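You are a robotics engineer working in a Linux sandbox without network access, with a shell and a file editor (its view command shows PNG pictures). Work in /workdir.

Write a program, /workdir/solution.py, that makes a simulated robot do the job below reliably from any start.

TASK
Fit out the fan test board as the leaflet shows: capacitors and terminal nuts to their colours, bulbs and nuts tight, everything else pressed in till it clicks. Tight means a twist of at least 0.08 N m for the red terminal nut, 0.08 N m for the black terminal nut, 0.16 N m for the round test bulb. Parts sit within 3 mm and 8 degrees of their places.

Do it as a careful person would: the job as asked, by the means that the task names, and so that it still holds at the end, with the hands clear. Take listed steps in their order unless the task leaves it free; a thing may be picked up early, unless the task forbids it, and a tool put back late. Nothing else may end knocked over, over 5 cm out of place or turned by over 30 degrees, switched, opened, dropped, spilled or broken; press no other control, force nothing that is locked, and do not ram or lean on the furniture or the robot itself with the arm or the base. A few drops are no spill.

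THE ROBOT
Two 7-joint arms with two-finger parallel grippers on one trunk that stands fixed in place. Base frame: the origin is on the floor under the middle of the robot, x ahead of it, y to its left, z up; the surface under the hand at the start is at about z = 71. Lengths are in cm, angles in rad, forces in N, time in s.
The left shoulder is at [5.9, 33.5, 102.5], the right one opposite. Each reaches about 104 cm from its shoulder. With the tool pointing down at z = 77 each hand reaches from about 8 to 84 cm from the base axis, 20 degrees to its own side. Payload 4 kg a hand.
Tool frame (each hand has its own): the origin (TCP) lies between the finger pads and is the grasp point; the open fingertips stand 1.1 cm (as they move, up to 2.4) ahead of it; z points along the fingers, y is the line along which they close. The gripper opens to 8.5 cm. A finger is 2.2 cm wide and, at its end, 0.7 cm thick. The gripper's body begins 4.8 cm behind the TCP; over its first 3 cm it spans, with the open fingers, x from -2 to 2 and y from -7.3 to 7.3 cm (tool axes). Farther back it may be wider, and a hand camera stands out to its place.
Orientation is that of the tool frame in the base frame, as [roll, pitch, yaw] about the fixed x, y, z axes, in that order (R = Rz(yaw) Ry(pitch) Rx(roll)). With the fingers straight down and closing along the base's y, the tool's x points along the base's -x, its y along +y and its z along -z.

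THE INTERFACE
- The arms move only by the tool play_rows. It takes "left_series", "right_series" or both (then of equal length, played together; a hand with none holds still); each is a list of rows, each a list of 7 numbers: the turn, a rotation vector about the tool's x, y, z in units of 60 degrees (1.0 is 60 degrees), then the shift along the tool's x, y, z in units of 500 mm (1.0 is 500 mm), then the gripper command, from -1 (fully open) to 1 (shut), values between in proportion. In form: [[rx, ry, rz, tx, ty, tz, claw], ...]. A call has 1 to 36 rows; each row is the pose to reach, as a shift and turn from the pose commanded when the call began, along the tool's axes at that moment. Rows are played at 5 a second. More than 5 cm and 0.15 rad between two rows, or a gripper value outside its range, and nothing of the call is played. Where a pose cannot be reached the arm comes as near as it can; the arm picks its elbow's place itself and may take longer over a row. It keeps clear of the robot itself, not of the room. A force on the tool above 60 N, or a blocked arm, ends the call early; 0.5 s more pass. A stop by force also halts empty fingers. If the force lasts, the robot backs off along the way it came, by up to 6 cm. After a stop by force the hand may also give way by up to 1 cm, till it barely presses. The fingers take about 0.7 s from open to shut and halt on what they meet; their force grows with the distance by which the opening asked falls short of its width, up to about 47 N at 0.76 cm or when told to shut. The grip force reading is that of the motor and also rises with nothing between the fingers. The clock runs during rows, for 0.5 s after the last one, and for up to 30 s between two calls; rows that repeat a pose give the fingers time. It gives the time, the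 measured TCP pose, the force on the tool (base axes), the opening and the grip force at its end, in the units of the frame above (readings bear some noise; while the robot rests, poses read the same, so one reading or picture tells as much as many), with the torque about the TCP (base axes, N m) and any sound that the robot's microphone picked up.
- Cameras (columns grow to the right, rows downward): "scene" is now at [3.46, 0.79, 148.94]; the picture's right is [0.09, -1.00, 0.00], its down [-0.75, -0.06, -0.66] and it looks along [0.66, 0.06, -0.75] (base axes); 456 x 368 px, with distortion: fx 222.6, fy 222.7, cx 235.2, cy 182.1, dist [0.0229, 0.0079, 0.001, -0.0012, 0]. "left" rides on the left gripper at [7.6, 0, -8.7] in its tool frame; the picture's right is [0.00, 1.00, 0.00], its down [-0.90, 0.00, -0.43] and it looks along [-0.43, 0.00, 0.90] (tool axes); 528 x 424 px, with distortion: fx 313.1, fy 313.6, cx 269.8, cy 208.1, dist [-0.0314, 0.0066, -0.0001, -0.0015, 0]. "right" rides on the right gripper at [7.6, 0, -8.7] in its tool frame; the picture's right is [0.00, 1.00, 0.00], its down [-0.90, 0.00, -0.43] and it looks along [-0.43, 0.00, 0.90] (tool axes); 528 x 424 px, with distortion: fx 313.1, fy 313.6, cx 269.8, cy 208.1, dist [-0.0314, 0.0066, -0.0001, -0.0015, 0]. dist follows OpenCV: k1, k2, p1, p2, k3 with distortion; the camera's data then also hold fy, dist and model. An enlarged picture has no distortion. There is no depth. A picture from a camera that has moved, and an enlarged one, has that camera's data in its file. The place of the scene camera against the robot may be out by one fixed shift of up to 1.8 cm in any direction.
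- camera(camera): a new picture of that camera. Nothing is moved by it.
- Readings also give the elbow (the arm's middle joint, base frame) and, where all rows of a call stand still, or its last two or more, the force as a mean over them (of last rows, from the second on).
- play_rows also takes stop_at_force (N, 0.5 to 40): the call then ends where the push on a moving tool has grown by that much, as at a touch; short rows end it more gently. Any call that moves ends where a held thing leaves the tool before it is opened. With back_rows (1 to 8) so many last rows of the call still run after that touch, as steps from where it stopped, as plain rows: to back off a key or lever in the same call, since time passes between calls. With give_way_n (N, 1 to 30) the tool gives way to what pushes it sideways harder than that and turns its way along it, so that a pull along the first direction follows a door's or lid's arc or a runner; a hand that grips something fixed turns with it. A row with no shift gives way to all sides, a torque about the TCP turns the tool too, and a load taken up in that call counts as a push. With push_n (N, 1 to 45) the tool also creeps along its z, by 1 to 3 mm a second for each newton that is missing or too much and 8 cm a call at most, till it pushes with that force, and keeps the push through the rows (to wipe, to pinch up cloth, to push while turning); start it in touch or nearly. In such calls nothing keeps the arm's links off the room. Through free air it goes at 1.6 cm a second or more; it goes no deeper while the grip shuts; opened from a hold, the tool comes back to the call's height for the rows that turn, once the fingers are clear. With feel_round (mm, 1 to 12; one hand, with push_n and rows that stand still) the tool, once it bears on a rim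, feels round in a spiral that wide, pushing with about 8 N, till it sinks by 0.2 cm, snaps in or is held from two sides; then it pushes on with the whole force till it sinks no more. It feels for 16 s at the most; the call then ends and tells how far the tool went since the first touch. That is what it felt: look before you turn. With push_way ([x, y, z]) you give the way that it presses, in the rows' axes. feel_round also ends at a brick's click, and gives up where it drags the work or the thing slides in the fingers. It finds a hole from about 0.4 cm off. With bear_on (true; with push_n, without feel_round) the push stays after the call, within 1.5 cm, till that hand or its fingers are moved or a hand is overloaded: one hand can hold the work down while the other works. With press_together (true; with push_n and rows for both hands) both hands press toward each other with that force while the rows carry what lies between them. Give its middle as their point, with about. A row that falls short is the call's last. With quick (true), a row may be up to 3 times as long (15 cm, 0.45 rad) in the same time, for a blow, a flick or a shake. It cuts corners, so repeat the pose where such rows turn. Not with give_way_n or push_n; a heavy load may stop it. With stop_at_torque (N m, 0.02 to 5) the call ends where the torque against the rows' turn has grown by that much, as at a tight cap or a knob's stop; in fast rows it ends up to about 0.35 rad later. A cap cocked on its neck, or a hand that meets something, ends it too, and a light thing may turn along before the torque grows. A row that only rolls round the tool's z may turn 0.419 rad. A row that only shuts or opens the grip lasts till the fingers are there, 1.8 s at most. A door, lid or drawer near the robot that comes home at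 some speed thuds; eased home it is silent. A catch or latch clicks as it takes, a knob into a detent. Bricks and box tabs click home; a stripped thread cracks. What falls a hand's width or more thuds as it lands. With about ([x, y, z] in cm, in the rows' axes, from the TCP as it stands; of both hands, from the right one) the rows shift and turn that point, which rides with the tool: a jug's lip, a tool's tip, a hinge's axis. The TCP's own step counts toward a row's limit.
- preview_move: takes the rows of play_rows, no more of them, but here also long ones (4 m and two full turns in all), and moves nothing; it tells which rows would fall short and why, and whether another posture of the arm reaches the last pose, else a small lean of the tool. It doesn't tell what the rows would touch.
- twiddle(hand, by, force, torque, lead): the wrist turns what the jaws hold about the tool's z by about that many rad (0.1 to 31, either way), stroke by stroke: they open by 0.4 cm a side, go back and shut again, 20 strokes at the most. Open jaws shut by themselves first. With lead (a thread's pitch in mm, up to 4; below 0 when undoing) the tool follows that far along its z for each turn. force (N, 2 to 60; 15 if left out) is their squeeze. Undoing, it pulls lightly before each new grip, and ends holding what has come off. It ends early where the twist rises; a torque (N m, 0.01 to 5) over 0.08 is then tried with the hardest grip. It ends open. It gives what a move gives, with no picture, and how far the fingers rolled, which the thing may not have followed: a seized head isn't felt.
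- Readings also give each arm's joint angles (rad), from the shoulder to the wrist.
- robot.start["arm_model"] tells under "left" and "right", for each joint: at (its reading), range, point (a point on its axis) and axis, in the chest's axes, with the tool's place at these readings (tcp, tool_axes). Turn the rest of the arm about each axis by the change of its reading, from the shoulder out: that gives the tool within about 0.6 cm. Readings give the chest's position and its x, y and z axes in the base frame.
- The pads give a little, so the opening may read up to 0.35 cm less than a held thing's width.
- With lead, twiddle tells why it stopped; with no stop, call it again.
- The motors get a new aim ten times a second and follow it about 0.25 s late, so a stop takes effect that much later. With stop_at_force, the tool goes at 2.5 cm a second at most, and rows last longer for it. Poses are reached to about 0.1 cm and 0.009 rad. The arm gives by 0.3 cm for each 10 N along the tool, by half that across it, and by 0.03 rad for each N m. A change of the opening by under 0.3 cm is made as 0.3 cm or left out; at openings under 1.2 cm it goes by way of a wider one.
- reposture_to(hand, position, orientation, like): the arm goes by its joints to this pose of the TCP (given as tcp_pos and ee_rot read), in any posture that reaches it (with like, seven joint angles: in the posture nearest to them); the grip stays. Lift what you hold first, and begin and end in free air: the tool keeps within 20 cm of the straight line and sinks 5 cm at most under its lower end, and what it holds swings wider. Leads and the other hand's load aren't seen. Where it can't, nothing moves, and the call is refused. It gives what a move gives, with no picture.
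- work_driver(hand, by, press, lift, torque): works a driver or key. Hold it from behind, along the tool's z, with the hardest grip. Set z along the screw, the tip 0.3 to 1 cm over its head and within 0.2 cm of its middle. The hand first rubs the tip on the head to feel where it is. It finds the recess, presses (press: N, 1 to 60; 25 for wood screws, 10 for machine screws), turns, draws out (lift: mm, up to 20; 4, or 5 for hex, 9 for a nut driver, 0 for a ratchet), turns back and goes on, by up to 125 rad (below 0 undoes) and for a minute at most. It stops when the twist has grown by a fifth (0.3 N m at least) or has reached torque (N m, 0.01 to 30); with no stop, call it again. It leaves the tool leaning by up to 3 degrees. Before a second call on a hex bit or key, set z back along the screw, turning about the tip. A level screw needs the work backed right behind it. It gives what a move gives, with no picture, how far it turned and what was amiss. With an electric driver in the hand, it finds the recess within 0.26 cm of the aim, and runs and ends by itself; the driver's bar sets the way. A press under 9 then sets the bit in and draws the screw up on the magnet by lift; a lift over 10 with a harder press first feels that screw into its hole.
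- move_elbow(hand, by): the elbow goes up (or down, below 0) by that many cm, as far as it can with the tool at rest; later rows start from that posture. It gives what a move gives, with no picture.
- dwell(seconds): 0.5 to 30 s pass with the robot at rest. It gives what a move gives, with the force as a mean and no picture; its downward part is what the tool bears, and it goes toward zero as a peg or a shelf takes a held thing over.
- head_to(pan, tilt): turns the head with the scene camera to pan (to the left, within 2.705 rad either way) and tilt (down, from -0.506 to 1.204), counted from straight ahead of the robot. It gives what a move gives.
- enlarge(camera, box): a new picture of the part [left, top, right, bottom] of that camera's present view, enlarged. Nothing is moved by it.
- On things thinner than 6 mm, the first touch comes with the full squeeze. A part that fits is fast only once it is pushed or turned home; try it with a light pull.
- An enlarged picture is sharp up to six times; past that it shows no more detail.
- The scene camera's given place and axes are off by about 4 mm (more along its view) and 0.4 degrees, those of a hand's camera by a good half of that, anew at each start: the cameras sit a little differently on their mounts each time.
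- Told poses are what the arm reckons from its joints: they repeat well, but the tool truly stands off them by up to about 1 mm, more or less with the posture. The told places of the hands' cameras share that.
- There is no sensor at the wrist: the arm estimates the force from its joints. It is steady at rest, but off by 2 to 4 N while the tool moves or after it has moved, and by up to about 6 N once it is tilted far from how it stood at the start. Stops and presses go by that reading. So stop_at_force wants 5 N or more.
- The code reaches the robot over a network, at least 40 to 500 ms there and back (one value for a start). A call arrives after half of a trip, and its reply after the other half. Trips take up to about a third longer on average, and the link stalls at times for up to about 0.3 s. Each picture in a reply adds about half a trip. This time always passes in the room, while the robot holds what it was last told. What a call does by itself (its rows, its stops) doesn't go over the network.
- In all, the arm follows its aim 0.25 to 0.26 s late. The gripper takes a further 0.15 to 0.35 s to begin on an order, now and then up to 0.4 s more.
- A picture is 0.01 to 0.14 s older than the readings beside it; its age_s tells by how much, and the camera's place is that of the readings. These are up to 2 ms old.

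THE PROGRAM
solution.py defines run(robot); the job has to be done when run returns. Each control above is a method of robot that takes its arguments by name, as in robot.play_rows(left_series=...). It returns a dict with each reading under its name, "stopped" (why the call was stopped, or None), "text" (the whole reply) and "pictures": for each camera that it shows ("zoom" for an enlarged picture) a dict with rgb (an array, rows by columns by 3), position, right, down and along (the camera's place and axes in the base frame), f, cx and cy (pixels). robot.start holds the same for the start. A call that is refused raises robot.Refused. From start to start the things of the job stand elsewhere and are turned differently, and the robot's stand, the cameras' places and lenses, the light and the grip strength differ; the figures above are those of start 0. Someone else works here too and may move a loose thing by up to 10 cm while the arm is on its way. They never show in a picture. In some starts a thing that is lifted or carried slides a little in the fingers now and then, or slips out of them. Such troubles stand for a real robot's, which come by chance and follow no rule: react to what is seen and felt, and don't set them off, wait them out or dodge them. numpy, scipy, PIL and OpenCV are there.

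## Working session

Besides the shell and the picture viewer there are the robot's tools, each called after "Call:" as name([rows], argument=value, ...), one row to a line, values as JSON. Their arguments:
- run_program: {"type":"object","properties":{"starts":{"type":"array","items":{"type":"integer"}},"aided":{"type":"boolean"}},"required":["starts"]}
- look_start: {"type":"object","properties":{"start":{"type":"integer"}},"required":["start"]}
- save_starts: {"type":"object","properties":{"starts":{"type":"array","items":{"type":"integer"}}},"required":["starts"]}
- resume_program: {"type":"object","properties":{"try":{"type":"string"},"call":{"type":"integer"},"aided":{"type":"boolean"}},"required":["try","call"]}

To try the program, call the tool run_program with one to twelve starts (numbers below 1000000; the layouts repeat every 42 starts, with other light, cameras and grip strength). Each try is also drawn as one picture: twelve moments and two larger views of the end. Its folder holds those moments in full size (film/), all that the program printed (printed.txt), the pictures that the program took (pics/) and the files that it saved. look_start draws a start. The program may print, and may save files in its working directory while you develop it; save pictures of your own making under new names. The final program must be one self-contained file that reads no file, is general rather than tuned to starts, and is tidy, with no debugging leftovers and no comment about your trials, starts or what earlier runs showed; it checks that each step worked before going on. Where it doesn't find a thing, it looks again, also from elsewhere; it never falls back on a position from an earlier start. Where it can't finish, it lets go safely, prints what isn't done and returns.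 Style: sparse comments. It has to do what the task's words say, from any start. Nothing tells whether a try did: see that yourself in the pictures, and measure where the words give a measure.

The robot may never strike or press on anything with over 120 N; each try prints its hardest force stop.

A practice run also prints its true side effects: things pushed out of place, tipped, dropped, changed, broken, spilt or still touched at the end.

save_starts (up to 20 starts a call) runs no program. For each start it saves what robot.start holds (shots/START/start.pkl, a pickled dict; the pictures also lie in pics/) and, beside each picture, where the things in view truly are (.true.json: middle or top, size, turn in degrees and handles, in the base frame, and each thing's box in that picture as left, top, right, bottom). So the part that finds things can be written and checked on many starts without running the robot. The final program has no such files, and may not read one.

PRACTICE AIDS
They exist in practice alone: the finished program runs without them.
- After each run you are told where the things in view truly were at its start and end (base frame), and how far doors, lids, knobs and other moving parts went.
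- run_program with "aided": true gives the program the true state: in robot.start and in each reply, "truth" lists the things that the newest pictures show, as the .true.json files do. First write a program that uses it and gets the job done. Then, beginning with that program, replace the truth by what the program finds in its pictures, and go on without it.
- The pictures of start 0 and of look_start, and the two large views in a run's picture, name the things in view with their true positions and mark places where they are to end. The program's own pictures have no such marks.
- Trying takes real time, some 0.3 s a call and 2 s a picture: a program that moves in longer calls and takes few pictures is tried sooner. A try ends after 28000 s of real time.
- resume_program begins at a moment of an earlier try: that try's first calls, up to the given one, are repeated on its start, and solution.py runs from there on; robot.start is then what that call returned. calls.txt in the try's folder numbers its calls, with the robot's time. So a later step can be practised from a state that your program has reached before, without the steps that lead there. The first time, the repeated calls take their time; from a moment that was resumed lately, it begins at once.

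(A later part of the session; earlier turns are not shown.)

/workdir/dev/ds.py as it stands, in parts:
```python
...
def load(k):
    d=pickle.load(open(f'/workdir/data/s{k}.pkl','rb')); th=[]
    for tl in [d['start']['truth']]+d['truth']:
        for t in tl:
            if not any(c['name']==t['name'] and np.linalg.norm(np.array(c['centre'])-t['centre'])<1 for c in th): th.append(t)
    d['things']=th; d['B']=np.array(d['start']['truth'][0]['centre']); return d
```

View /workdir/start0/pics/000_scene.png

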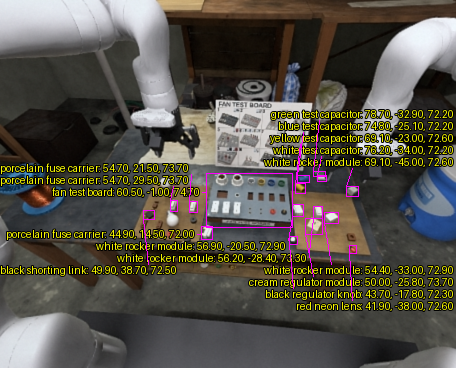

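```bash
cd /workdir && cat dev/mini.py tmp/exp.py dev/ds.py dev/mont.py tmp/t5.py tmp/t9.py; ls runs; python3 - <<'E'
import pickle,numpy as np
D=pickle.load(open('data/s0.pkl','rb'))
for p in D['views'][0]['pics']: print({k:(v.shape if k=='rgb' else v) for k,v in p.items()})
print([k for k in D['start']]); print(D['start']['truth'][:3])
E
```

```text
import pickle
DOWN = np.diag([-1.,1.,-1.])
def Rx(a): return turn([a*DEG,0,0])
def Ry(a): return turn([0,a*DEG,0])
def Rz(a): return turn([0,0,a*DEG])
CAM_P = np.array([7.6,0,-8.7]); CAM_R = np.array([[0,1,0],[-0.9026,0,-0.4304],[-0.4304,0,0.9026]]).T
def tip(w): return 1.08+0.95*(np.sqrt(5.715**2-(w/2-0.49)**2)-4.30)
STD=('time','stopped','text','pictures','truth','chest','head')
class H:
    def __init__(s, robot, h):
        s.r=robot; s.h=h; s.last=robot.start; s.claw=-1. if robot.start[h+'_gripper_width']>8 else 1.
    @property
    def T(s): return pose(Rotation.from_euler('xyz', s.last[s.h+'_ee_rot']).as_matrix(), s.last[s.h+'_tcp_pos'])
    def rows(s, Ts):
        I=inv(s.T); return [[float(x) for x in (*(rotvec((I@T)[:3,:3])/(np.pi/3)), *((I@T)[:3,3]/50), s.claw)] for T in Ts]
    def play(s, Ts, tag=None, **kw):
        for i in range(0,len(Ts),36):
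            s.last=s.r.play_rows(**{s.h+'_series': s.rows(Ts[i:i+36])}, **kw)
            if s.last['stopped']: break
        s.show(tag, Ts[-1]); return s.last
    def move(s, T, tag=None, dp=4.0, **kw):
        d,a=gap(s.T,T); n=int(max(1,np.ceil(d/dp),np.ceil(a/0.13))); A=s.T
        return s.play([between(A,T,(k+1)/n) for k in range(n)], tag, **kw)
    def by(s, d, tag=None, **kw): return s.move(moved(s.T,np.array(d,float)), tag, **kw)
    def exact(s,T,tag=None):
        s.move(T); s.move(T,tag)
    def grip(s, w, tag=None):
        s.claw=float(np.clip(1-2*w/8.5,-1,1)); return s.play([s.T], tag)
    def still(s,n,tag=None,**kw): return s.play([s.T]*n, tag, **kw)
    def call(s,name,tag='',**kw):
        s.last=getattr(s.r,name)(**kw); s.show(tag+' '+name)
    def show(s, tag, T=None):
        r,h=s.last,s.h
        extra={k:v for k,v in r.items() if not k.startswith(STD+('left_','right_','left joints allow','right joints allow'))}
        if tag is None and not extra and not r['stopped']: return
        e=(s.T[:3,3]-T[:3,3]).round(2) if T is not None else ''
        print(f"{tag} t{r['time']} p{r[h+'_tcp_pos']} e{e} F{r[h+'_contact_force']} M{r[h+'_moment']} w{r[h+'_gripper_width']} g{r[h+'_grasp_force']}", r['stopped'] or '', extra or '')
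    def shot(s,tag,P=None,size=8):
        if P is None: box=[150,130,390,330]
        else:
            T=s.T; R=T[:3,:3]@CAM_R; c=R.T@(np.array(P)-apply(T,CAM_P)); u,v=313*c[0]/c[2]+269.8,313*c[1]/c[2]+208; k=size/c[2]*313/2
            box=[int(x) for x in (max(0,u-k*1.245),max(0,v-k),min(528,u+k*1.245),min(424,v+k))]
        r=s.r.enlarge(camera=s.h,box=box); pickle.dump(r['pictures']['zoom'],open(f'z_{tag}.pkl','wb'))
        return r
def truth(r,name):
    for t in r.get('truth',[]):
        if name in t['name']: print('   TRUE',t['name'],t['centre'],t['yaw'],t['tilt'],t['foot_top_z']); return
import time
def roll(h,a,step,tag,**kw):
    n=int(np.ceil(abs(a)/step)); A=h.T
    return h.play([A@pose(turn([0,0,a*(k+1)/n])) for k in range(n)],tag,**kw)
def bulb(robot):
    L,R=H(robot,'left'),H(robot,'right')
    B=np.array([60.5,-1.1,75.5])
    robot.head_to(pan=1.0,tilt=0.85)
    R.move(pose(Ry(-60)@DOWN,[45,-62,110]))
    for c in('scene','right'): r=robot.camera(camera=c)
    L.last=R.last
    L.grip(6); L.move(pose(DOWN,[63.7,34.5,92])); roll(L,-4.4,0.4,'wind'); Rn=L.T[:3,:3]
    Rn=Rz(4.4/DEG)@DOWN
    L.exact(pose(Rn,[63.7,34.5,85]),'above'); truth(L.shot('b00'),'bulb')
    L.move(pose(Rn,[63.7,34.5,77.15-1.0+tip(4.5)]),'down',dp=1,stop_at_force=8)
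    L.grip(4.0,'shut'); L.by([0,0,12],'lift'); truth(L.shot('b0'),'bulb')
    S=B+[7.2,12.2,0]
    zt=5.35-1.0+tip(4.5)
    L.move(pose(Rn,[*S[:2],90]))
    L.exact(pose(Rn,[*S[:2],78.45+0.5+zt]),'hover'); truth(L.shot('b1'),'bulb')
    L.by([0,0,-3.5],'touch',dp=0.2,stop_at_force=6); truth(L.shot('b2'),'bulb')
    for k in range(4):
        roll(L,1.1,0.3,f'roll{k}',push_n=6); truth(L.shot(f'b3{k}'),'bulb')
    print(L.last['left_joint angles'])
    L.still(4,'settle',push_n=1)
    for k in range(8):
        L.grip(5.3,'open'); roll(L,-4.4,0.41,'back'); L.grip(4.0,'shut')
        for j in range(2):
            r=roll(L,2.2,0.3,f'stroke{k}',stop_at_torque=0.4); truth(L.shot(f'b4{k}'),'bulb')
            if r['stopped']: break
        if r['stopped']: break
    L.grip(5.3,'open'); truth(L.shot('b5'),'bulb')
    for tq in (0.2,0.3,0.5,0.8):
        L.call('twiddle',f'tq{tq}',hand='left',by=2,lead=3.6,torque=tq); truth(L.shot(f'q{tq}'),'bulb')
def hand(robot):
    L,R=H(robot,'left'),H(robot,'right')
    chest=np.array(robot.start['chest position'])
    K={h:Linkage(robot.start['arm_model'][h],chest) for h in('left','right')}
    def repost(h,T,tag):
        q,s=K[h.h].solve(T); print('like',q[0].round(2),s)
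        try: h.call('reposture_to',tag,hand=h.h,position=T[:3,3].tolist(),orientation=Rotation.from_matrix(T[:3,:3]).as_euler('xyz').tolist(),like=q[0].tolist())
        except robot.Refused as e: print('REFUSED',e); h.move(T)
        print('  got',h.last[h.h+'_joint angles'],gap(h.T,T))
    E=Rotation.from_euler('xyz',[90,0,11],degrees=True).as_matrix()
    P=pose(E,np.array([56.95,-20.55,72.9])-E[:,2]*1.55)
    G1=pose(np.stack([-EZ,EX,-EY],1),[0,-0.7+tip(4),0.7])
    G2=pose(frame(-EZ,EY),[0,0,1.4+tip(2.2)])
    R.grip(5.2); repost(R,moved(P@G1,[0,0,15]),'over'); R.exact(moved(P@G1,[0,0,5]),'above'); R.shot('h0')
    R.move(P@G1,'down',dp=1,stop_at_force=8); R.grip(0,'shut'); R.by([0,0,15],'lift'); truth(R.shot('h1'),'rocker')
    s=.5**.5
    Hh=pose(np.stack([[-1,0,0],[0,-s,s],[0,s,s]],1),[55,-3,90])
    repost(R,Hh@G1,'meet'); R.move(Hh@G1,'meet')
    L.last=R.last; L.grip(3.4)
    if K['left'].solve(Hh@G2)[1][0]>0.5: G2=G2@pose(Rz(180))
    repost(L,Hh@G2@shift(0,0,-12),'pre')
    for d in (8,5,3,1.5,0):
        L.move(Hh@G2@shift(0,0,-d),f'in{d}',dp=1,stop_at_force=8)
        if d in(5,0): L.shot(f'l{d}'); R.last=L.last; R.shot(f'r{d}'); pickle.dump(robot.enlarge(camera='scene',box=[190,90,310,190])['pictures']['zoom'],open(f'z_s{d}.pkl','wb'))
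    L.grip(0,'shut'); R.last=L.last; R.show('R'); R.grip(5.2,'open'); R.move(R.T@shift(0,0,-8),'away'); L.last=R.last; L.shot('l9')
    R.move(pose(Rz(-90)@DOWN,[45,-35,100]),'park'); L.last=R.last
    S=pose(None,[60.5,-1.5,75.5])
    L.move(moved(S@G2,[0,0,10]),'over'); L.exact(moved(S@G2,[0,0,0.5]),'hover'); truth(L.shot('i0'),'rocker')
    L.by([0,0,-2],'touch',dp=0.2,stop_at_force=6)
    L.still(10,'push',push_n=40); L.still(3,'unl',push_n=2); L.still(3,'unl',push_n=2);L.grip(3.2,'open'); L.by([0,0,5],'up'); truth(L.shot('i1'),'rocker')
def run(robot):
    import sys; sys.stdout=open('log.txt','w',buffering=1)
    print(time.time(),robot.start['left_tcp_pos'],robot.start['pictures']['left']['f'])
    if robot.start['left_tcp_pos'][0]==50.19: bulb(robot)
    else: hand(robot)
    print(time.time())
import pickle,numpy as np
def load(k):
    d=pickle.load(open(f'/workdir/data/s{k}.pkl','rb')); th=[]
    for tl in [d['start']['truth']]+d['truth']:
        for t in tl:
            if not any(c['name']==t['name'] and np.linalg.norm(np.array(c['centre'])-t['centre'])<1 for c in th): th.append(t)
    d['things']=th; d['B']=np.array(d['start']['truth'][0]['centre']); return d
import sys, cv2, numpy as np
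def mont(ims, cols, out='/workdir/tmp/a.png', scale=1.0, labels=None):
    ims=[cv2.resize(i,None,fx=scale,fy=scale,interpolation=cv2.INTER_CUBIC if scale>1 else cv2.INTER_AREA) if scale!=1 else i.copy() for i in ims]
    H=max(i.shape[0] for i in ims); W=max(i.shape[1] for i in ims)
    rows=-(-len(ims)//cols)
    g=np.zeros((rows*H,cols*W,3),'u1')
    for k,i in enumerate(ims):
        y,x=k//cols*H,k%cols*W
        g[y:y+i.shape[0],x:x+i.shape[1]]=i
        if labels: cv2.putText(g,str(labels[k]),(x+3,y+14),0,0.45,(0,255,255),1,cv2.LINE_AA)
    cv2.imwrite(out,g)
if __name__=='__main__':
    cols=int(sys.argv[1]); sc=float(sys.argv[2]); fs=sys.argv[3:]
    mont([cv2.imread(f) for f in fs],cols,scale=sc,labels=[f.split('/')[-1][:-4] for f in fs])
exec(open('/workdir/dev/lib.py').read())
for k in map(int,sys.argv[1:]):
    D,C=calibrated(k); t0=time.time(); b=Bench(ALL); b.board=b.origin=C['rightB']; txt=[]; ims=[]
    for nm,p in(('S',D['scene']),('S0',D['start']['pictures']['scene'])):
        sc,U=locate(BOARD,'plate',shift(62,0,75.5),[View(p)],24,12); txt.append(f'{nm}{sc:.2f}/{gap(U,b.board)[0]:.1f}')
    for sd,s,names in(('right',-1,list(KINDS)[:8]),('left',1,list(KINDS)[8:])):
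        vs=C[sd]; sc,b.mats[sd]=locate(MATS[sd],'mat',b.board@shift(-6.3,30.5*s,-3.7),vs[:5],6,12,[(BOARD,b.board)]); txt.append(f'M{sc:.2f}')
        b.sort_out(vs,b.board[:3,3]+[0,24*s,0],26,names,False)
        for p in b.parts:
            if p.kind.name not in names: continue
            if p.T is None: txt.append(p.kind.name+' MISSING'); continue
            tr=[t for t in D['things'] if NAMES.get(t['name'])==p.kind.name]; d=[np.linalg.norm(p.centre-t['centre']) for t in tr]+[99]; j=np.argmin(d)
            tilt=angle(p.T[:3,2],EZ)/DEG; e=abs(tilt-tr[j]['tilt']) if d[j]<2 else 0
            rival=max([f[0] for f in b.left_over if np.linalg.norm(apply(f[1],f[2].shape.middle)-p.centre)<2 and (f[2] is not p.kind or p.kind.differ(p.T,f[1])[1]>.4)]+[0])
            txt.append(f"{p.kind.name[:3]}{p.score*100:.0f}/{rival*100:.0f}"+(f"(d{d[j]:.1f})" if .35<d[j]<2 or (d[j]>2 and len(tr)==ALL.count(p.kind.name)) else '')+(f"(t{tilt:.0f}:{tr[j]['tilt']})" if e>5 else ''))
        ghost=max([(round(f[0],2),f[2].name) for f in b.left_over if overlap(f[2],f[1],b.things())<.1]+[(0,'')]); txt.append(f'gh{ghost[0]}{ghost[1][:5]}')
    print(k,f'{time.time()-t0:.0f}s',*txt)
    pickle.dump(dict(board=b.board,mats=b.mats,T=[p.T for p in b.parts]),open(f'/workdir/data/b{k}.pkl','wb'))
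exec(open('/workdir/dev/lib.py').read())
ims=[]
for a in sys.argv[1:]:
    k,sd,i=a.split(':'); k=int(k); D,C=calibrated(k); d=pickle.load(open(f'/workdir/data/b{k}.pkl','rb'))
    items=[(KINDS[n].shape,T) for n,T in zip(ALL,d['T']) if T is not None]
    im=draw(C[sd][int(i)],items,2,others=items+[(BOARD,d['board'])]); ims.append(im[:560])
mont(ims,2,scale=.75,labels=sys.argv[1:])
002_start1
003_start0
004_start0
005_start0
006_start0
007_start0
008_start0
009_start0
010_start0
011_start0
011_start42
012_start0
012_start42
013_start0
013_start1
013_start2
013_start3
013_start4
013_start5
013_start6
013_start7
013_start8
013_start9
014_start10
014_start11
014_start12
014_start13
014_start14
014_start15
014_start16
014_start17
014_start18
014_start19
{'position': array([ 40.52, -31.08, 108.  ]), 'right': array([ 0.9432, -0.1739,  0.2831]), 'down': array([-0.2315, -0.9551,  0.1845]), 'along': array([ 0.2383, -0.2396, -0.9412]), 'f': 313.1, 'cx': 269.8, 'cy': 208.1, 'fy': 313.6, 'dist': array([-0.0314,  0.0066, -0.0001, -0.0015,  0.    ]), 'model': 'radial', 'age_s': 0.048, 'rgb': (424, 528, 3)}
{'position': array([ 40.52, -31.06, 108.  ]), 'right': array([ 0.9435, -0.1726,  0.2829]), 'down': array([-0.2303, -0.9554,  0.1849]), 'along': array([ 0.2384, -0.2396, -0.9411]), 'f': 541.4, 'cx': 480.6, 'cy': 368.8, 'age_s': 0.052, 'rgb': (425, 528, 3)}
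{'position': array([ 40.52, -31.05, 108.  ]), 'right': array([ 0.9436, -0.172 ,  0.2829]), 'down': array([-0.2297, -0.9555,  0.1851]), 'along': array([ 0.2385, -0.2397, -0.9411]), 'f': 538.9, 'cx': 61.8, 'cy': 368.7, 'age_s': 0.045, 'rgb': (425, 528, 3)}
['stopped', 'text', 'time', 'left_tcp_pos', 'left_ee_rot', 'left_contact_force', 'left_moment', 'left_gripper_width', 'left_grasp_force', 'left_joint angles', 'left_elbow', 'right_tcp_pos', 'right_ee_rot', 'right_contact_force', 'right_moment', 'right_gripper_width', 'right_grasp_force', 'right_joint angles', 'right_elbow', 'chest position', 'chest axes', 'head pan, tilt', 'truth', 'pictures', 'arm_model']
[{'name': 'fan test board', 'centre': [60.5, -1.0, 74.7], 'size': [32.0, 22.0, 7.5], 'yaw': -90.0, 'tilt': 0, 'foot_top_z': [71.0, 78.5]}, {'name': 'white rocker module', 'centre': [56.9, -20.5, 72.9], 'size': [2.2, 4.0, 3.1], 'yaw': 101.0, 'tilt': 90, 'foot_top_z': [71.8, 74.0]}, {'name': 'white rocker module', 'centre': [56.2, -28.4, 73.3], 'size': [2.2, 4.0, 3.1], 'yaw': -90.0, 'tilt': 0, 'foot_top_z': [71.8, 74.9]}]
```

```bash
cd /workdir && python3 - <<'E'
import cv2,glob,numpy as np
ims=[cv2.imread(sorted(glob.glob(f'shots/{k}/pics/*scene.png'))[0]) for k in (1,2,7,10,12,17)]
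cv2.imwrite('tmp/a.png',np.vstack([np.hstack(ims[:3]),np.hstack(ims[3:])]))
E
```

```text
(no output)
```

View /workdir/tmp/a.png

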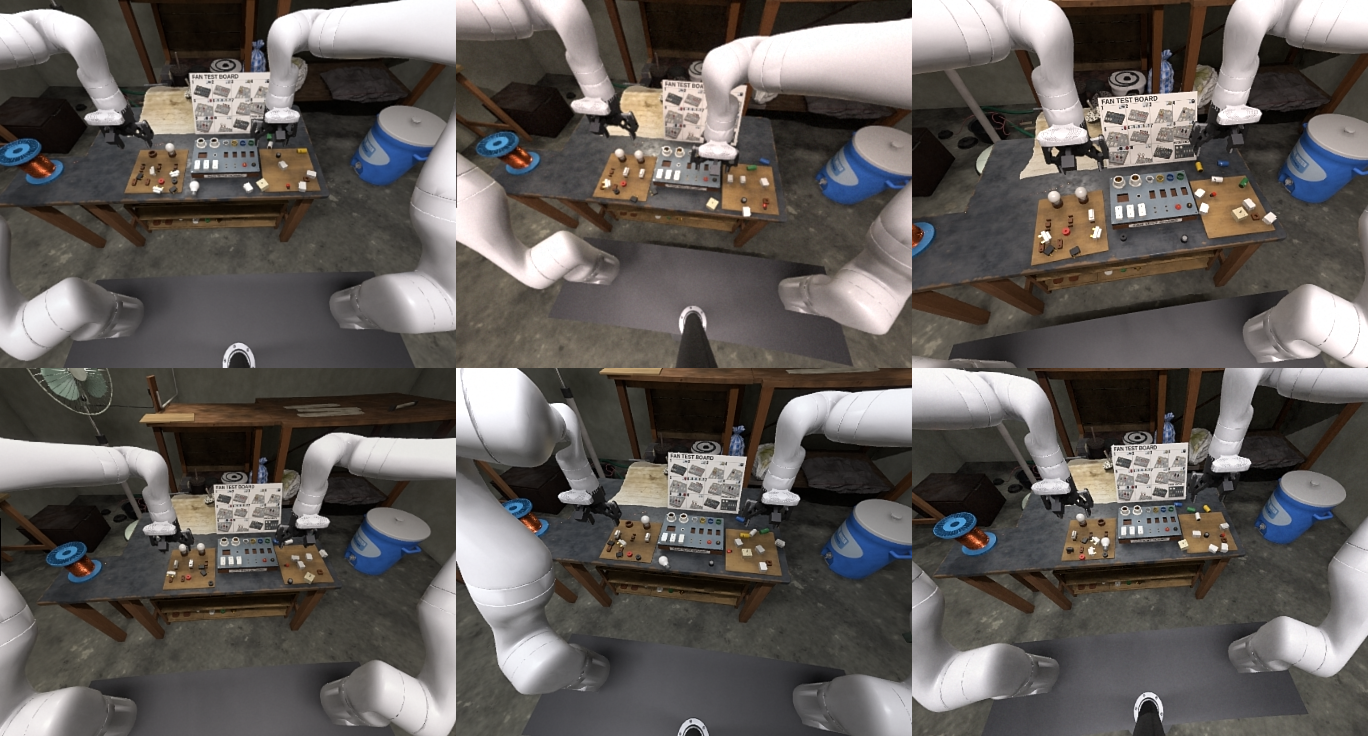

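```bash
cd /workdir && ls runs/00[7-9]_start0 runs/01[0-2]_start0 | head -80; for f in runs/008_start0/printed.txt runs/009_start0/printed.txt; do echo == $f; cut -c1-230 $f | head -70; done
```

```text
runs/007_start0:
calls.txt
film
film.png
pics
printed.txt
solution.py
z_a0.pkl
z_a1.pkl
z_a2.pkl
z_a3.pkl
z_a4.pkl
z_b0.pkl
z_b1.pkl
z_b2.pkl
z_b4.pkl

runs/008_start0:
calls.txt
film
film.png
pics
printed.txt
solution.py
z_f0.pkl
z_f1.pkl
z_f3.pkl
z_f5.pkl
z_k0.pkl
z_k1.pkl
z_k2.pkl
z_k3.pkl
z_k4.pkl
z_k5.pkl
z_n0.pkl
z_n1.pkl
z_n2.pkl
z_n3.pkl
z_n4.pkl
z_n5.pkl

runs/009_start0:
calls.txt
film
film.png
pics
printed.txt
solution.py
z_n0.pkl
z_n00.pkl
z_n1.pkl
z_n2.pkl
z_n30.pkl
z_n31.pkl
z_n32.pkl
z_n33.pkl
z_n4.pkl
z_n5.pkl
z_n6.pkl
z_n7.pkl
z_n8.pkl

runs/010_start0:
calls.txt
film
film.png
pics
printed.txt
solution.py
z_m0.pkl
z_q0.12.pkl
z_q0.2.pkl
z_q0.3.pkl
z_q0.45.pkl
z_q0.8.pkl

runs/011_start0:
calls.txt
film
film.png
== runs/008_start0/printed.txt
above t70.2 p[43.75, -15.22, 77.8] e[-0.    0.03  0.04] F[0.4, 1.3, 1.0] M[0.05, -0.05, 0.11] w3.96 g0.0  
down t72.5 p[43.81, -17.12, 74.02] e[ 0.06 -0.08 -0.02] F[0.2, 0.5, 1.0] M[0.25, 0.1, 0.3] w3.96 g0.0  
shut t73.9 p[43.82, -17.09, 74.05] e[0.01 0.03 0.03] F[0.4, 0.4, 1.4] M[0.26, 0.1, 0.3] w2.56 g46.6  
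lift t75.3 p[43.79, -17.06, 84.06] e[-0.03  0.03  0.01] F[0.6, 1.1, 0.5] M[-0.01, 0.18, 0.16] w2.56 g46.4  
   TRUE black regulator knob [43.7, -17.8, 82.4] -18.0 26 [80.8, 83.9]
hover t79.5 p[60.59, 10.04, 81.53] e[ 0.04 -0.01  0.15] F[-0.9, 1.0, 0.3] M[-0.07, -0.02, 0.19] w2.56 g46.8  
   TRUE black regulator knob [60.5, 10.1, 79.7] -20.0 0 [78.7, 80.6]
touch t82.6 p[60.57, 10.1, 80.01] e[-0.02  0.06  0.48] F[0.4, 0.7, 0.5] M[0.15, 0.26, 0.33] w2.56 g47.1 stopped in row 10 (right hand): the force on the tool changed by as much as was asked; the commanded pose now lies on the row'
   TRUE black regulator knob [60.5, 10.2, 78.1] -20.0 0 [77.2, 79.0]
feel t91.1 p[60.55, 10.07, 79.85] e[-0.02 -0.03 -0.16] F[-0.7, 0.5, -0.1] M[-0.03, 0.0, 0.32] w2.56 g46.8 stopped in row 10 (right hand): it sank and bears again, or is held from two sides; the commanded pose is now the measured o
   TRUE black regulator knob [60.5, 10.2, 78.0] -19.0 1 [77.1, 78.9]
push40 t93.5 p[60.55, 10.23, 79.41] e[ 0.    0.16 -0.44] F[-13.4, -9.6, 38.3] M[-0.36, 0.87, 0.25] w2.56 g46.7  
   TRUE black regulator knob [60.5, 10.2, 78.0] -17.0 0 [77.1, 78.9]
still t94.9 p[60.55, 10.23, 79.41] e[0. 0. 0.] F[-13.3, -9.5, 38.3] M[-0.36, 0.86, 0.25] w2.56 g47.3  
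up1 t95.7 p[60.55, 10.23, 79.41] e[ 0.  0. -1.] F[-9.3, -6.0, 26.5] M[-0.24, 0.72, 0.25] w2.56 g46.4  
up.5 t96.5 p[60.55, 10.23, 79.41] e[ 0.   0.  -0.5] F[-6.9, -4.0, 20.0] M[-0.17, 0.68, 0.24] w2.56 g47.1  
open t98.6 p[60.54, 10.22, 79.42] e[-0.01 -0.01  0.01] F[0.2, 0.5, -0.1] M[0.0, 0.21, 0.26] w3.6 g0.0  
up t99.6 p[60.6, 10.2, 82.97] e[ 0.06 -0.02 -1.45] F[-0.5, 0.2, -1.4] M[0.12, 0.15, 0.23] w3.6 g0.0  
   TRUE black regulator knob [60.5, 10.2, 78.0] -17.0 0 [77.1, 78.9]
above t109.6 p[54.65, 21.56, 80.0] e[-0.05  0.06  0.  ] F[-0.1, 1.3, 2.6] M[-0.11, -0.04, -0.05] w3.4 g0.0  
down t111.9 p[54.74, 21.5, 75.79] e[ 0.04  0.   -0.01] F[0.0, 1.2, 2.6] M[-0.23, -0.04, 0.01] w3.4 g0.1  
shut t113.3 p[54.74, 21.5, 75.8] e[0.   0.   0.01] F[0.0, 1.3, 2.7] M[-0.24, -0.06, 0.0] w2.0 g46.8  
lift t115.1 p[54.72, 21.45, 83.68] e[-0.02 -0.05 -0.12] F[-0.4, 1.8, 2.0] M[-0.29, 0.03, -0.07] w2.0 g46.6  
   TRUE porcelain fuse carrier [44.9, 14.5, 72.0] -101.0 90 [71.0, 73.0]
   TRUE porcelain fuse carrier [54.7, 29.5, 73.7] -90.0 0 [72.0, 75.5]
   TRUE porcelain fuse carrier [54.7, 21.5, 81.6] -90.0 0 [79.9, 83.4]
hover t120.0 p[53.29, 3.49, 81.02] e[-0.01 -0.11 -0.08] F[-0.2, 1.8, 1.8] M[-0.24, -0.06, -0.08] w2.0 g46.7  
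   TRUE porcelain fuse carrier [44.9, 14.5, 72.0] -101.0 90 [71.0, 73.0]
   TRUE porcelain fuse carrier [54.7, 29.5, 73.7] -90.0 0 [72.0, 75.5]
   TRUE porcelain fuse carrier [53.3, 3.5, 79.0] -90.0 0 [77.2, 80.7]
touch t122.0 p[53.32, 3.57, 80.26] e[0.03 0.08 1.24] F[0.3, 0.3, -0.3] M[-0.05, -0.08, 0.04] w2.0 g46.7 stopped in row 6 (left hand): the force on the tool changed by as much as was asked; the commanded pose now lies on the row's 
feel t139.2 p[53.01, 3.55, 80.07] e[-0.31 -0.02 -0.19] F[10.5, 0.1, 6.0] M[-0.05, -0.36, -0.31] w2.03 g46.4  {'the left tool went since the first touch': [-0.31, -0.02, -0.13]}
   TRUE porcelain fuse carrier [44.9, 14.5, 72.0] -101.0 90 [71.0, 73.0]
   TRUE porcelain fuse carrier [54.7, 29.5, 73.7] -90.0 0 [72.0, 75.5]
   TRUE porcelain fuse carrier [53.1, 3.6, 78.1] -89.0 1 [76.3, 79.9]
open t141.0 p[53.0, 3.56, 80.08] e[-0.01  0.01  0.01] F[-0.6, 1.0, -0.5] M[-0.11, -0.06, 0.03] w3.01 g0.1  
up t142.2 p[52.28, 3.5, 84.44] e[-0.72 -0.06 -0.64] F[-0.3, 0.0, 1.6] M[0.02, -0.04, -0.09] w3.01 g0.0  
   TRUE porcelain fuse carrier [44.9, 14.5, 72.0] -101.0 90 [71.0, 73.0]
   TRUE porcelain fuse carrier [54.7, 29.5, 73.7] -90.0 0 [72.0, 75.5]
   TRUE porcelain fuse carrier [53.1, 3.6, 78.1] -90.0 1 [76.3, 79.9]
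above t147.6 p[42.58, 27.47, 79.02] e[ 0.08 -0.03  0.02] F[-1.1, -1.3, 2.1] M[0.13, -0.2, -0.05] w3.8 g0.1  
down t150.2 p[42.41, 27.52, 74.53] e[-0.09  0.02 -0.05] F[-1.6, 0.7, 1.3] M[-0.05, -0.26, -0.05] w3.8 g0.1  
shut t151.6 p[42.42, 27.51, 74.54] e[ 0.01 -0.01  0.01] F[-1.6, 0.8, 1.5] M[-0.05, -0.27, -0.04] w2.45 g46.4  
lift t153.0 p[42.38, 27.56, 84.59] e[-0.04  0.05  0.05] F[-0.4, 1.4, 0.7] M[-0.11, -0.04, -0.15] w2.45 g47.0  
hover t158.9 p[53.29, -9.99, 80.5] e[-0.01  0.01 -0.08] F[0.2, 0.9, 2.0] M[-0.25, 0.21, -0.06] w2.45 g46.6  
touch t160.7 p[53.32, -10.01, 80.31] e[ 0.03 -0.02  1.81] F[0.0, 0.6, 2.8] M[-0.17, 0.15, -0.12] w2.45 g47.2 stopped in row 5 (left hand): the force on the tool changed by as much as was asked; the commanded pose now lies on the r
 twiddle t177.7 p[53.42, -10.03, 80.0] e F[-0.6, 0.9, 3.1] M[-0.04, 0.03, -0.07] w0.0 g37.3 the grip shut on nothing {'fingers rolled': 0.698, 'strokes': 1}
7, 0.98, 0.85]
right_moment: [0.04, 0.22, 0.18]
right_gripper_width: 3.6
right_grasp_force: 0.0
right_joint angles: [-0.618, 0.559, -1.271, 1.686, 0.55, 1.312, 2.388]
right_elbow: [23.21, -46.4, 138.51]
chest position: [0.0, 0.03, 102.49]
chest axes: [[1.0, 0.0, 0.0], [0.0, 1.0, 0.0], [0.0, 0.0, 1.0]]
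head pan, tilt: [0.087, 0.848]
fingers rolled: 0.698
strokes: 1
stopped: the grip shut on nothing
 twiddle t179.9 p[53.42, -10.03, 80.0] e F[-0.6, 1.0, 3.1] M[-0.05, 0.03, -0.07] w0.0 g37.9 the jaws are shut, and hold nothing {'fingers rolled': 0.0, 'strokes': 0}
 twiddle t182.3 p[53.42, -10.03, 80.0] e F[-0.5, 1.0, 3.1] M[-0.06, 0.04, -0.07] w0.0 g38.1 the jaws are shut, and hold nothing {'fingers rolled': 0.0, 'strokes': 0}
== runs/009_start0/printed.txt
wind t9.2 p[42.55, 27.45, 90.03] e[ 0.07 -0.01  0.07] F[0.9, 0.2, 1.0] M[-0.04, 0.1, -0.06] w3.8 g0.0  
[1.086, 0.883, 1.628, 2.011, -0.916, 1.337, 0.874]
above t11.4 p[42.55, 27.46, 78.98] e[ 0.05 -0.04 -0.02] F[-0.8, 1.0, 1.3] M[-0.16, -0.19, -0.01] w3.8 g0.1  
down t14.0 p[42.44, 27.51, 74.58] e[-0.06  0.01 -0.  ] F[-0.7, 1.4, 3.3] M[-0.18, -0.17, 0.11] w3.8 g0.1  
shut t15.2 p[42.46, 27.51, 74.6] e[0.02 0.   0.02] F[-0.7, 1.0, 3.5] M[-0.16, -0.16, 0.06] w2.45 g46.7  
lift t16.4 p[42.4, 27.47, 86.68] e[-0.06 -0.04  0.08] F[0.7, 1.9, 1.1] M[-0.14, 0.16, -0.06] w2.45 g47.1  
wind t22.8 p[53.22, -10.08, 85.88] e[-0.04 -0.09 -0.02] F[-0.8, 0.8, 1.6] M[-0.07, -0.05, -0.03] w2.45 g46.4  
[1.182, 1.288, 1.527, 0.981, -1.304, 1.691, -1.684]
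hover t24.8 p[53.32, -10.0, 80.55] e[ 0.02  0.   -0.03] F[-0.6, 1.5, 1.4] M[-0.22, -0.15, 0.09] w2.45 g46.4  
touch t26.6 p[53.29, -9.99, 80.32] e[-0.03  0.01  1.77] F[0.1, 1.1, 1.6] M[-0.14, -0.04, 0.13] w2.45 g46.7 stopped in row 5 (left hand): the force on the tool changed by as much as was asked; the commanded pose now lies on the row
roll0 t29.0 p[53.38, -10.06, 80.34] e[ 0.09 -0.07  0.02] F[1.9, -0.1, 8.4] M[-0.09, 0.24, 0.02] w2.45 g46.7  
roll1 t31.4 p[53.16, -10.15, 79.64] e[-0.22 -0.09 -0.7 ] F[-1.6, -2.6, 0.2] M[0.03, -0.05, 0.02] w2.45 g47.4  
roll2 t33.8 p[53.23, -10.14, 79.6] e[ 0.07  0.01 -0.04] F[-2.8, -0.1, 7.6] M[-0.01, 0.14, -0.02] w2.45 g47.0  
roll3 t36.2 p[53.31, -10.19, 79.6] e[ 0.08 -0.05  0.  ] F[-1.4, -0.9, 8.0] M[-0.01, -0.06, -0.06] w2.45 g46.9  
[1.019, 1.091, 0.71, 1.031, -0.665, 1.223, 2.52]
pull t37.6 p[53.31, -10.19, 79.6] e[ 0.   0.  -0.6] F[0.7, -2.4, 0.2] M[-0.18, -0.15, -0.05] w2.45 g46.3  
settle t39.1 p[53.31, -10.19, 79.6] e[0. 0. 0.] F[0.1, -1.8, 2.9] M[-0.12, -0.12, -0.05] w2.45 g46.9  
x t40.1 p[53.31, -10.19, 79.6] e[0. 0. 0.] F[-0.4, -1.6, 4.0] M[-0.1, -0.16, -0.05] w2.45 g47.1  
 twiddle t72.5 p[53.22, -10.18, 79.5] e F[-0.9, 1.1, 1.6] M[-0.06, -0.18, 0.09] w3.73 g0.0  {'fingers rolled': 6.004, 'strokes': 3}
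1
right_grasp_force: 0.0
right_joint angles: [-1.262, 0.637, -1.644, 1.745, 0.641, 1.473, 2.667]
right_elbow: [12.28, -56.69, 136.69]
chest position: [-0.01, -0.01, 102.49]
chest axes: [[1.0, 0.0, 0.0], [0.0, 1.0, 0.0], [0.0, 0.0, 1.0]]
head pan, tilt: [1.002, 0.848]
fingers rolled: 6.004
strokes: 3
 twiddle t133.9 p[53.2, -10.13, 79.31] e F[-1.8, 1.7, 4.3] M[-0.17, -0.21, 0.15] w3.73 g0.1  {'fingers rolled': 13.788, 'strokes': 5}
 twiddle t193.8 p[53.19, -10.12, 79.21] e F[0.6, 1.1, 1.9] M[-0.02, 0.18, -0.14] w3.73 g0.1  {'fingers rolled': 12.566, 'strokes': 5}
```

```bash
cd /workdir && cut -c1-220 runs/012_start0/log.txt | head -90; python3 - <<'E'
import pickle,numpy as np
for k in range(20):
    s=pickle.load(open(f'data/s{k}.pkl','rb'))['start']
    print(k,s['left_tcp_pos'],s['left_joint angles'],s['right_tcp_pos'],s['right_joint angles'],s['chest position'])
E
```

```text
1798743948.7222297 [50.19, 20.72, 105.95] 313.1
wind t13.5 p[63.66, 34.53, 92.05] e[ 0.    0.09 -0.02] F[0.0, 0.7, 2.9] M[-0.02, 0.05, 0.06] w6.05 g0.0  
above t15.3 p[63.74, 34.5, 84.99] e[ 0.04  0.   -0.01] F[-0.6, 1.2, 3.1] M[-0.19, -0.07, 0.02] w6.05 g0.1  
   TRUE round test bulb [63.7, 34.5, 75.6] -90.0 0 [71.8, 79.3]
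down t18.8 p[63.63, 34.5, 78.31] e[-0.07  0.   -0.  ] F[0.0, 0.6, 2.3] M[-0.02, 0.07, 0.03] w6.05 g0.1  
shut t20.2 p[63.63, 34.52, 78.31] e[0.   0.02 0.  ] F[-0.7, 0.0, 2.2] M[0.04, -0.03, 0.08] w4.45 g17.4  
lift t22.2 p[63.6, 34.54, 90.27] e[-0.03  0.02 -0.04] F[0.0, 1.9, 1.0] M[-0.21, -0.11, -0.02] w4.45 g18.1  
   TRUE round test bulb [63.6, 34.5, 87.5] -90.0 1 [83.7, 91.3]
hover t26.9 p[67.69, 11.11, 85.57] e[-0.01  0.01  0.11] F[0.0, 0.0, 1.9] M[0.14, 0.15, 0.02] w4.45 g17.9  
   TRUE round test bulb [67.7, 11.0, 82.8] -90.0 2 [79.0, 86.6]
touch t29.9 p[67.7, 11.22, 83.91] e[0.01 0.11 1.84] F[0.7, 2.6, 2.6] M[-0.18, 0.18, 0.0] w4.45 g17.9 stopped in row 11 (left hand): the force on the tool changed by as much as was asked; the commanded pose now lies on th
   TRUE round test bulb [67.7, 11.2, 81.2] -90.0 0 [77.4, 84.9]
roll0 t32.3 p[67.79, 11.14, 83.84] e[ 0.09 -0.08 -0.07] F[1.5, 1.8, 4.4] M[0.01, -0.1, -0.05] w4.45 g18.2  
   TRUE round test bulb [67.7, 11.2, 81.1] -153.0 0 [77.3, 84.9]
roll1 t34.7 p[67.73, 11.03, 83.78] e[-0.06 -0.11 -0.06] F[-0.6, 1.1, 5.3] M[-0.35, -0.12, 0.1] w4.45 g18.3  
   TRUE round test bulb [67.7, 11.2, 81.0] 143.0 0 [77.3, 84.8]
roll2 t37.2 p[67.61, 11.02, 83.73] e[-0.12 -0.01 -0.05] F[-2.3, 1.7, 3.2] M[-0.16, -0.12, 0.07] w4.45 g17.6  
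   TRUE round test bulb [67.7, 11.2, 81.0] 81.0 0 [77.2, 84.7]
roll3 t39.6 p[67.56, 11.11, 83.62] e[-0.05  0.09 -0.11] F[-4.3, 1.8, 5.5] M[-0.34, -0.01, 0.06] w4.45 g17.8  
   TRUE round test bulb [67.7, 11.2, 80.9] 18.0 0 [77.1, 84.7]
[0.407, 1.011, 0.176, 0.897, -0.155, 1.244, 2.88]
settle t41.2 p[67.56, 11.11, 83.62] e[0. 0. 0.] F[-3.2, 0.7, -2.0] M[-0.39, -0.02, 0.07] w4.45 g18.2  
open t43.0 p[67.57, 11.11, 83.64] e[0.01 0.   0.02] F[-0.4, 1.2, 2.3] M[-0.24, 0.01, 0.05] w5.27 g0.0  
back t47.8 p[67.72, 11.06, 83.91] e[ 0.15 -0.05  0.27] F[-0.4, 0.9, 2.3] M[-0.03, -0.12, 0.03] w5.27 g0.0  
shut t49.0 p[67.66, 11.07, 83.99] e[-0.06  0.01  0.08] F[-2.1, -0.2, 4.4] M[-0.09, -0.05, -0.01] w4.45 g18.4  
stroke0 t51.3 p[67.67, 11.15, 83.87] e[ 0.01  0.08 -0.12] F[-3.4, 2.8, 4.0] M[-0.14, -0.09, 0.04] w4.45 g18.2  
   TRUE round test bulb [67.7, 11.2, 80.8] -109.0 0 [77.0, 84.5]
stroke0 t54.9 p[67.72, 11.17, 83.74] e[ 0.05  0.02 -0.13] F[0.1, 1.0, -0.1] M[-0.28, -0.14, -0.16] w4.45 g18.1  
   TRUE round test bulb [67.7, 11.2, 80.7] 126.0 0 [76.9, 84.4]
open t57.4 p[67.67, 11.03, 83.82] e[-0.05 -0.14  0.08] F[-0.8, 1.1, 2.4] M[0.01, -0.07, 0.04] w5.27 g0.1  
back t61.8 p[67.67, 11.02, 83.9] e[ 0.   -0.01  0.08] F[-0.5, 2.1, 2.1] M[-0.33, 0.02, 0.0] w5.27 g0.1  
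shut t63.0 p[67.67, 11.07, 83.87] e[ 0.    0.05 -0.03] F[0.4, 2.7, 2.6] M[-0.43, 0.12, -0.13] w4.45 g18.1  
stroke1 t66.6 p[67.67, 11.13, 83.74] e[ 0.    0.06 -0.13] F[0.7, 2.5, 1.6] M[-0.08, -0.08, 0.01] w4.45 g17.9  
   TRUE round test bulb [67.7, 11.2, 80.5] 0.0 0 [76.8, 84.3]
stroke1 t69.7 p[67.7, 11.15, 83.63] e[ 0.03  0.02 -0.11] F[1.4, 2.5, 2.1] M[-0.13, -0.22, -0.01] w4.45 g17.5  
   TRUE round test bulb [67.7, 11.2, 80.4] -126.0 0 [76.6, 84.2]
open t71.1 p[67.68, 11.01, 83.85] e[-0.02 -0.14  0.22] F[-0.3, 0.4, 1.2] M[-0.02, -0.05, 0.04] w5.27 g0.0  
back t75.5 p[67.69, 11.05, 83.89] e[0.01 0.04 0.04] F[-0.2, 1.8, 1.8] M[-0.23, 0.07, -0.05] w5.27 g0.1  
shut t76.7 p[67.67, 11.06, 83.87] e[-0.02  0.01 -0.02] F[-0.6, 1.8, 2.1] M[-0.2, 0.03, -0.05] w4.45 g17.8  
stroke2 t78.9 p[67.68, 11.13, 83.73] e[ 0.01  0.07 -0.14] F[-2.1, 4.3, 1.8] M[-0.17, -0.19, 0.13] w4.45 g18.5  
   TRUE round test bulb [67.7, 11.2, 80.3] 107.0 0 [76.5, 84.0]
stroke2 t81.8 p[67.73, 11.13, 83.6] e[ 0.05  0.   -0.13] F[1.0, 3.8, 2.5] M[-0.47, 0.07, 0.11] w4.45 g18.0  
   TRUE round test bulb [67.7, 11.2, 80.1] -19.0 0 [76.4, 83.9]
open t83.2 p[67.67, 11.02, 83.86] e[-0.06 -0.11  0.26] F[-0.7, -0.2, 2.1] M[0.11, -0.06, 0.0] w5.33 g0.0  
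back t87.6 p[67.66, 11.1, 83.87] e[-0.01  0.08  0.01] F[-0.5, 2.6, 1.8] M[-0.49, -0.1, -0.09] w5.33 g0.1  
shut t89.0 p[67.69, 11.03, 83.84] e[ 0.03 -0.07 -0.03] F[-0.6, 2.4, 1.6] M[-0.42, -0.12, -0.11] w4.45 g18.0  
stroke3 t91.3 p[67.65, 11.08, 83.79] e[-0.04  0.05 -0.05] F[-0.7, 1.2, 2.3] M[-0.23, 0.0, -0.22] w4.45 g18.0 stopped in row 5 (left hand): the torque grew by the amount asked; the commanded pose is now the measured one 
   TRUE round test bulb [67.7, 11.2, 80.1] -85.0 0 [76.3, 83.8]
open t92.6 p[67.65, 11.08, 83.8] e[0.   0.   0.01] F[0.0, 1.1, 2.2] M[-0.26, -0.01, 0.08] w5.33 g0.0  
   TRUE round test bulb [67.7, 11.2, 80.1] -85.0 0 [76.3, 83.8]
tq0.2 twiddle t105.8 p[67.65, 11.08, 83.83] e F[-0.5, 0.7, 1.5] M[-0.05, 0.01, -0.05] w6.48 g0.1 the twist at the wrist rose to the torque asked for {'fingers rolled': 0.0, 'strokes': 2}
   TRUE round test bulb [67.7, 11.2, 80.1] -86.0 0 [76.3, 83.8]
tq0.3 twiddle t118.5 p[67.68, 11.09, 83.83] e F[-1.2, 0.9, 2.0] M[-0.08, -0.05, -0.01] w6.48 g0.0 the twist at the wrist rose to the torque asked for {'fingers rolled': 0.017, 'strokes': 2}
   TRUE round test bulb [67.7, 11.2, 80.1] -88.0 0 [76.3, 83.8]
tq0.5 twiddle t131.8 p[67.66, 11.1, 83.83] e F[-1.0, 1.8, 1.6] M[-0.17, -0.08, -0.06] w6.48 g0.1 the twist at the wrist rose to the torque asked for {'fingers rolled': 0.035, 'strokes': 2}
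   TRUE round test bulb [67.7, 11.2, 80.1] -89.0 0 [76.3, 83.8]
tq0.8 twiddle t145.1 p[67.66, 11.11, 83.79] e F[-0.3, 2.2, 1.3] M[-0.16, 0.01, -0.04] w6.41 g0.0 the twist at the wrist rose to the torque asked for {'fingers rolled': 0.017, 'strokes': 2}
   TRUE round test bulb [67.7, 11.2, 80.1] -89.0 0 [76.3, 83.8]
1798744104.2426481
0 [50.19, 20.72, 105.95] [-0.197, 0.457, -0.75, 1.351, 0.307, 1.452, 2.604] [47.58, -26.43, 103.0] [-0.637, 0.653, -1.391, 1.545, 0.644, 1.484, 2.365] [-0.01, -0.01, 102.49]
1 [53.33, 33.55, 99.25] [-0.653, 0.716, -1.189, 1.45, 0.663, 1.415, 2.594] [52.71, -12.91, 99.43] [0.08, 0.579, -0.564, 1.323, 0.305, 1.325, 2.494] [-0.0, -0.02, 102.49]
2 [44.67, 31.07, 103.49] [-0.827, 0.524, -1.356, 1.637, 0.518, 1.405, 2.552] [37.62, -1.53, 99.15] [0.745, 0.375, -0.049, 1.573, 0.019, 1.196, 2.342] [-0.01, -0.02, 102.48]
3 [50.0, 21.48, 103.86] [-0.281, 0.492, -0.862, 1.414, 0.372, 1.405, 2.56] [50.81, -19.31, 104.89] [-0.209, 0.517, -0.852, 1.34, 0.382, 1.452, 2.52] [-0.03, 0.0, 102.49]
4 [53.71, 32.32, 96.8] [0.51, 0.543, 0.796, 1.532, -0.401, 1.237, -2.794] [43.22, -15.66, 107.38] [-0.117, 0.326, -0.77, 1.471, 0.229, 1.433, 2.484] [-0.01, 0.01, 102.48]
5 [45.64, 29.5, 107.22] [-0.707, 0.426, -1.185, 1.508, 0.396, 1.471, 2.656] [53.8, -7.67, 100.41] [0.264, 0.625, -0.426, 1.171, 0.248, 1.393, 2.48] [-0.0, 0.01, 102.47]
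6 [51.73, 25.87, 99.6] [-0.513, 0.703, -1.22, 1.48, 0.661, 1.417, 2.412] [49.89, -21.59, 96.9] [-0.318, 0.576, -0.915, 1.571, 0.476, 1.23, 2.461] [-0.0, -0.02, 102.47]
7 [45.06, 9.01, 104.84] [0.293, 0.393, -0.386, 1.389, 0.147, 1.388, 2.464] [47.25, -26.8, 104.58] [-0.651, 0.621, -1.389, 1.517, 0.611, 1.51, 2.405] [-0.0, -0.0, 102.48]
8 [50.91, 18.97, 98.09] [-0.141, 0.536, -0.707, 1.492, 0.356, 1.244, 2.531] [51.12, -18.42, 102.71] [-0.183, 0.539, -0.834, 1.375, 0.396, 1.396, 2.496] [0.01, -0.01, 102.48]
9 [51.07, 18.52, 104.41] [-0.113, 0.489, -0.696, 1.339, 0.309, 1.421, 2.573] [50.22, -20.78, 97.94] [-0.271, 0.559, -0.866, 1.532, 0.44, 1.255, 2.482] [0.01, -0.0, 102.47]
10 [50.96, 18.82, 99.59] [-0.077, 0.499, -0.6, 1.459, 0.286, 1.272, 2.59] [48.2, -25.12, 102.49] [-0.581, 0.654, -1.347, 1.527, 0.639, 1.47, 2.354] [-0.01, 0.01, 102.48]
11 [42.63, 17.24, 107.05] [-0.026, 0.26, -0.564, 1.52, 0.14, 1.401, 2.597] [49.54, -22.45, 99.14] [-0.408, 0.597, -1.068, 1.543, 0.536, 1.319, 2.417] [-0.01, -0.0, 102.48]
12 [49.2, 38.87, 98.48] [0.471, 0.449, 0.897, 1.644, -0.368, 1.229, -2.639] [51.75, -16.55, 101.4] [-0.066, 0.539, -0.693, 1.365, 0.342, 1.358, 2.515] [-0.01, 0.0, 102.48]
13 [54.29, 31.4, 100.18] [-0.59, 0.737, -1.206, 1.395, 0.682, 1.464, 2.55] [49.95, -21.45, 105.61] [-0.293, 0.49, -0.899, 1.37, 0.38, 1.459, 2.55] [-0.0, -0.0, 102.49]
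14 [55.34, 28.63, 97.07] [-0.492, 0.75, -1.103, 1.415, 0.67, 1.377, 2.517] [44.36, -12.11, 105.2] [0.035, 0.389, -0.686, 1.445, 0.246, 1.395, 2.416] [0.0, 0.01, 102.49]
15 [51.93, 15.97, 99.57] [-0.054, 0.562, -0.686, 1.391, 0.358, 1.312, 2.494] [50.07, -21.26, 99.4] [-0.333, 0.578, -0.983, 1.51, 0.494, 1.318, 2.443] [0.01, 0.0, 102.49]
16 [43.61, 14.53, 107.01] [0.017, 0.319, -0.611, 1.457, 0.183, 1.421, 2.51] [53.72, -22.09, 98.93] [-0.293, 0.639, -0.918, 1.4, 0.508, 1.347, 2.501] [-0.0, 0.01, 102.48]
17 [50.04, 21.14, 102.22] [-0.168, 0.454, -0.661, 1.452, 0.281, 1.332, 2.63] [48.84, -23.9, 107.05] [-0.492, 0.557, -1.213, 1.388, 0.518, 1.543, 2.461] [-0.01, 0.0, 102.48]
18 [54.73, 30.65, 96.81] [-0.429, 0.621, -0.813, 1.452, 0.461, 1.265, 2.712] [43.05, -16.24, 107.5] [-0.141, 0.319, -0.778, 1.478, 0.222, 1.435, 2.498] [-0.0, -0.0, 102.49]
19 [49.55, 22.42, 103.6] [-0.103, 0.391, -0.501, 1.454, 0.188, 1.342, 2.73] [51.54, -17.28, 101.97] [-0.14, 0.553, -0.803, 1.367, 0.396, 1.382, 2.482] [0.01, -0.02, 102.48]
```

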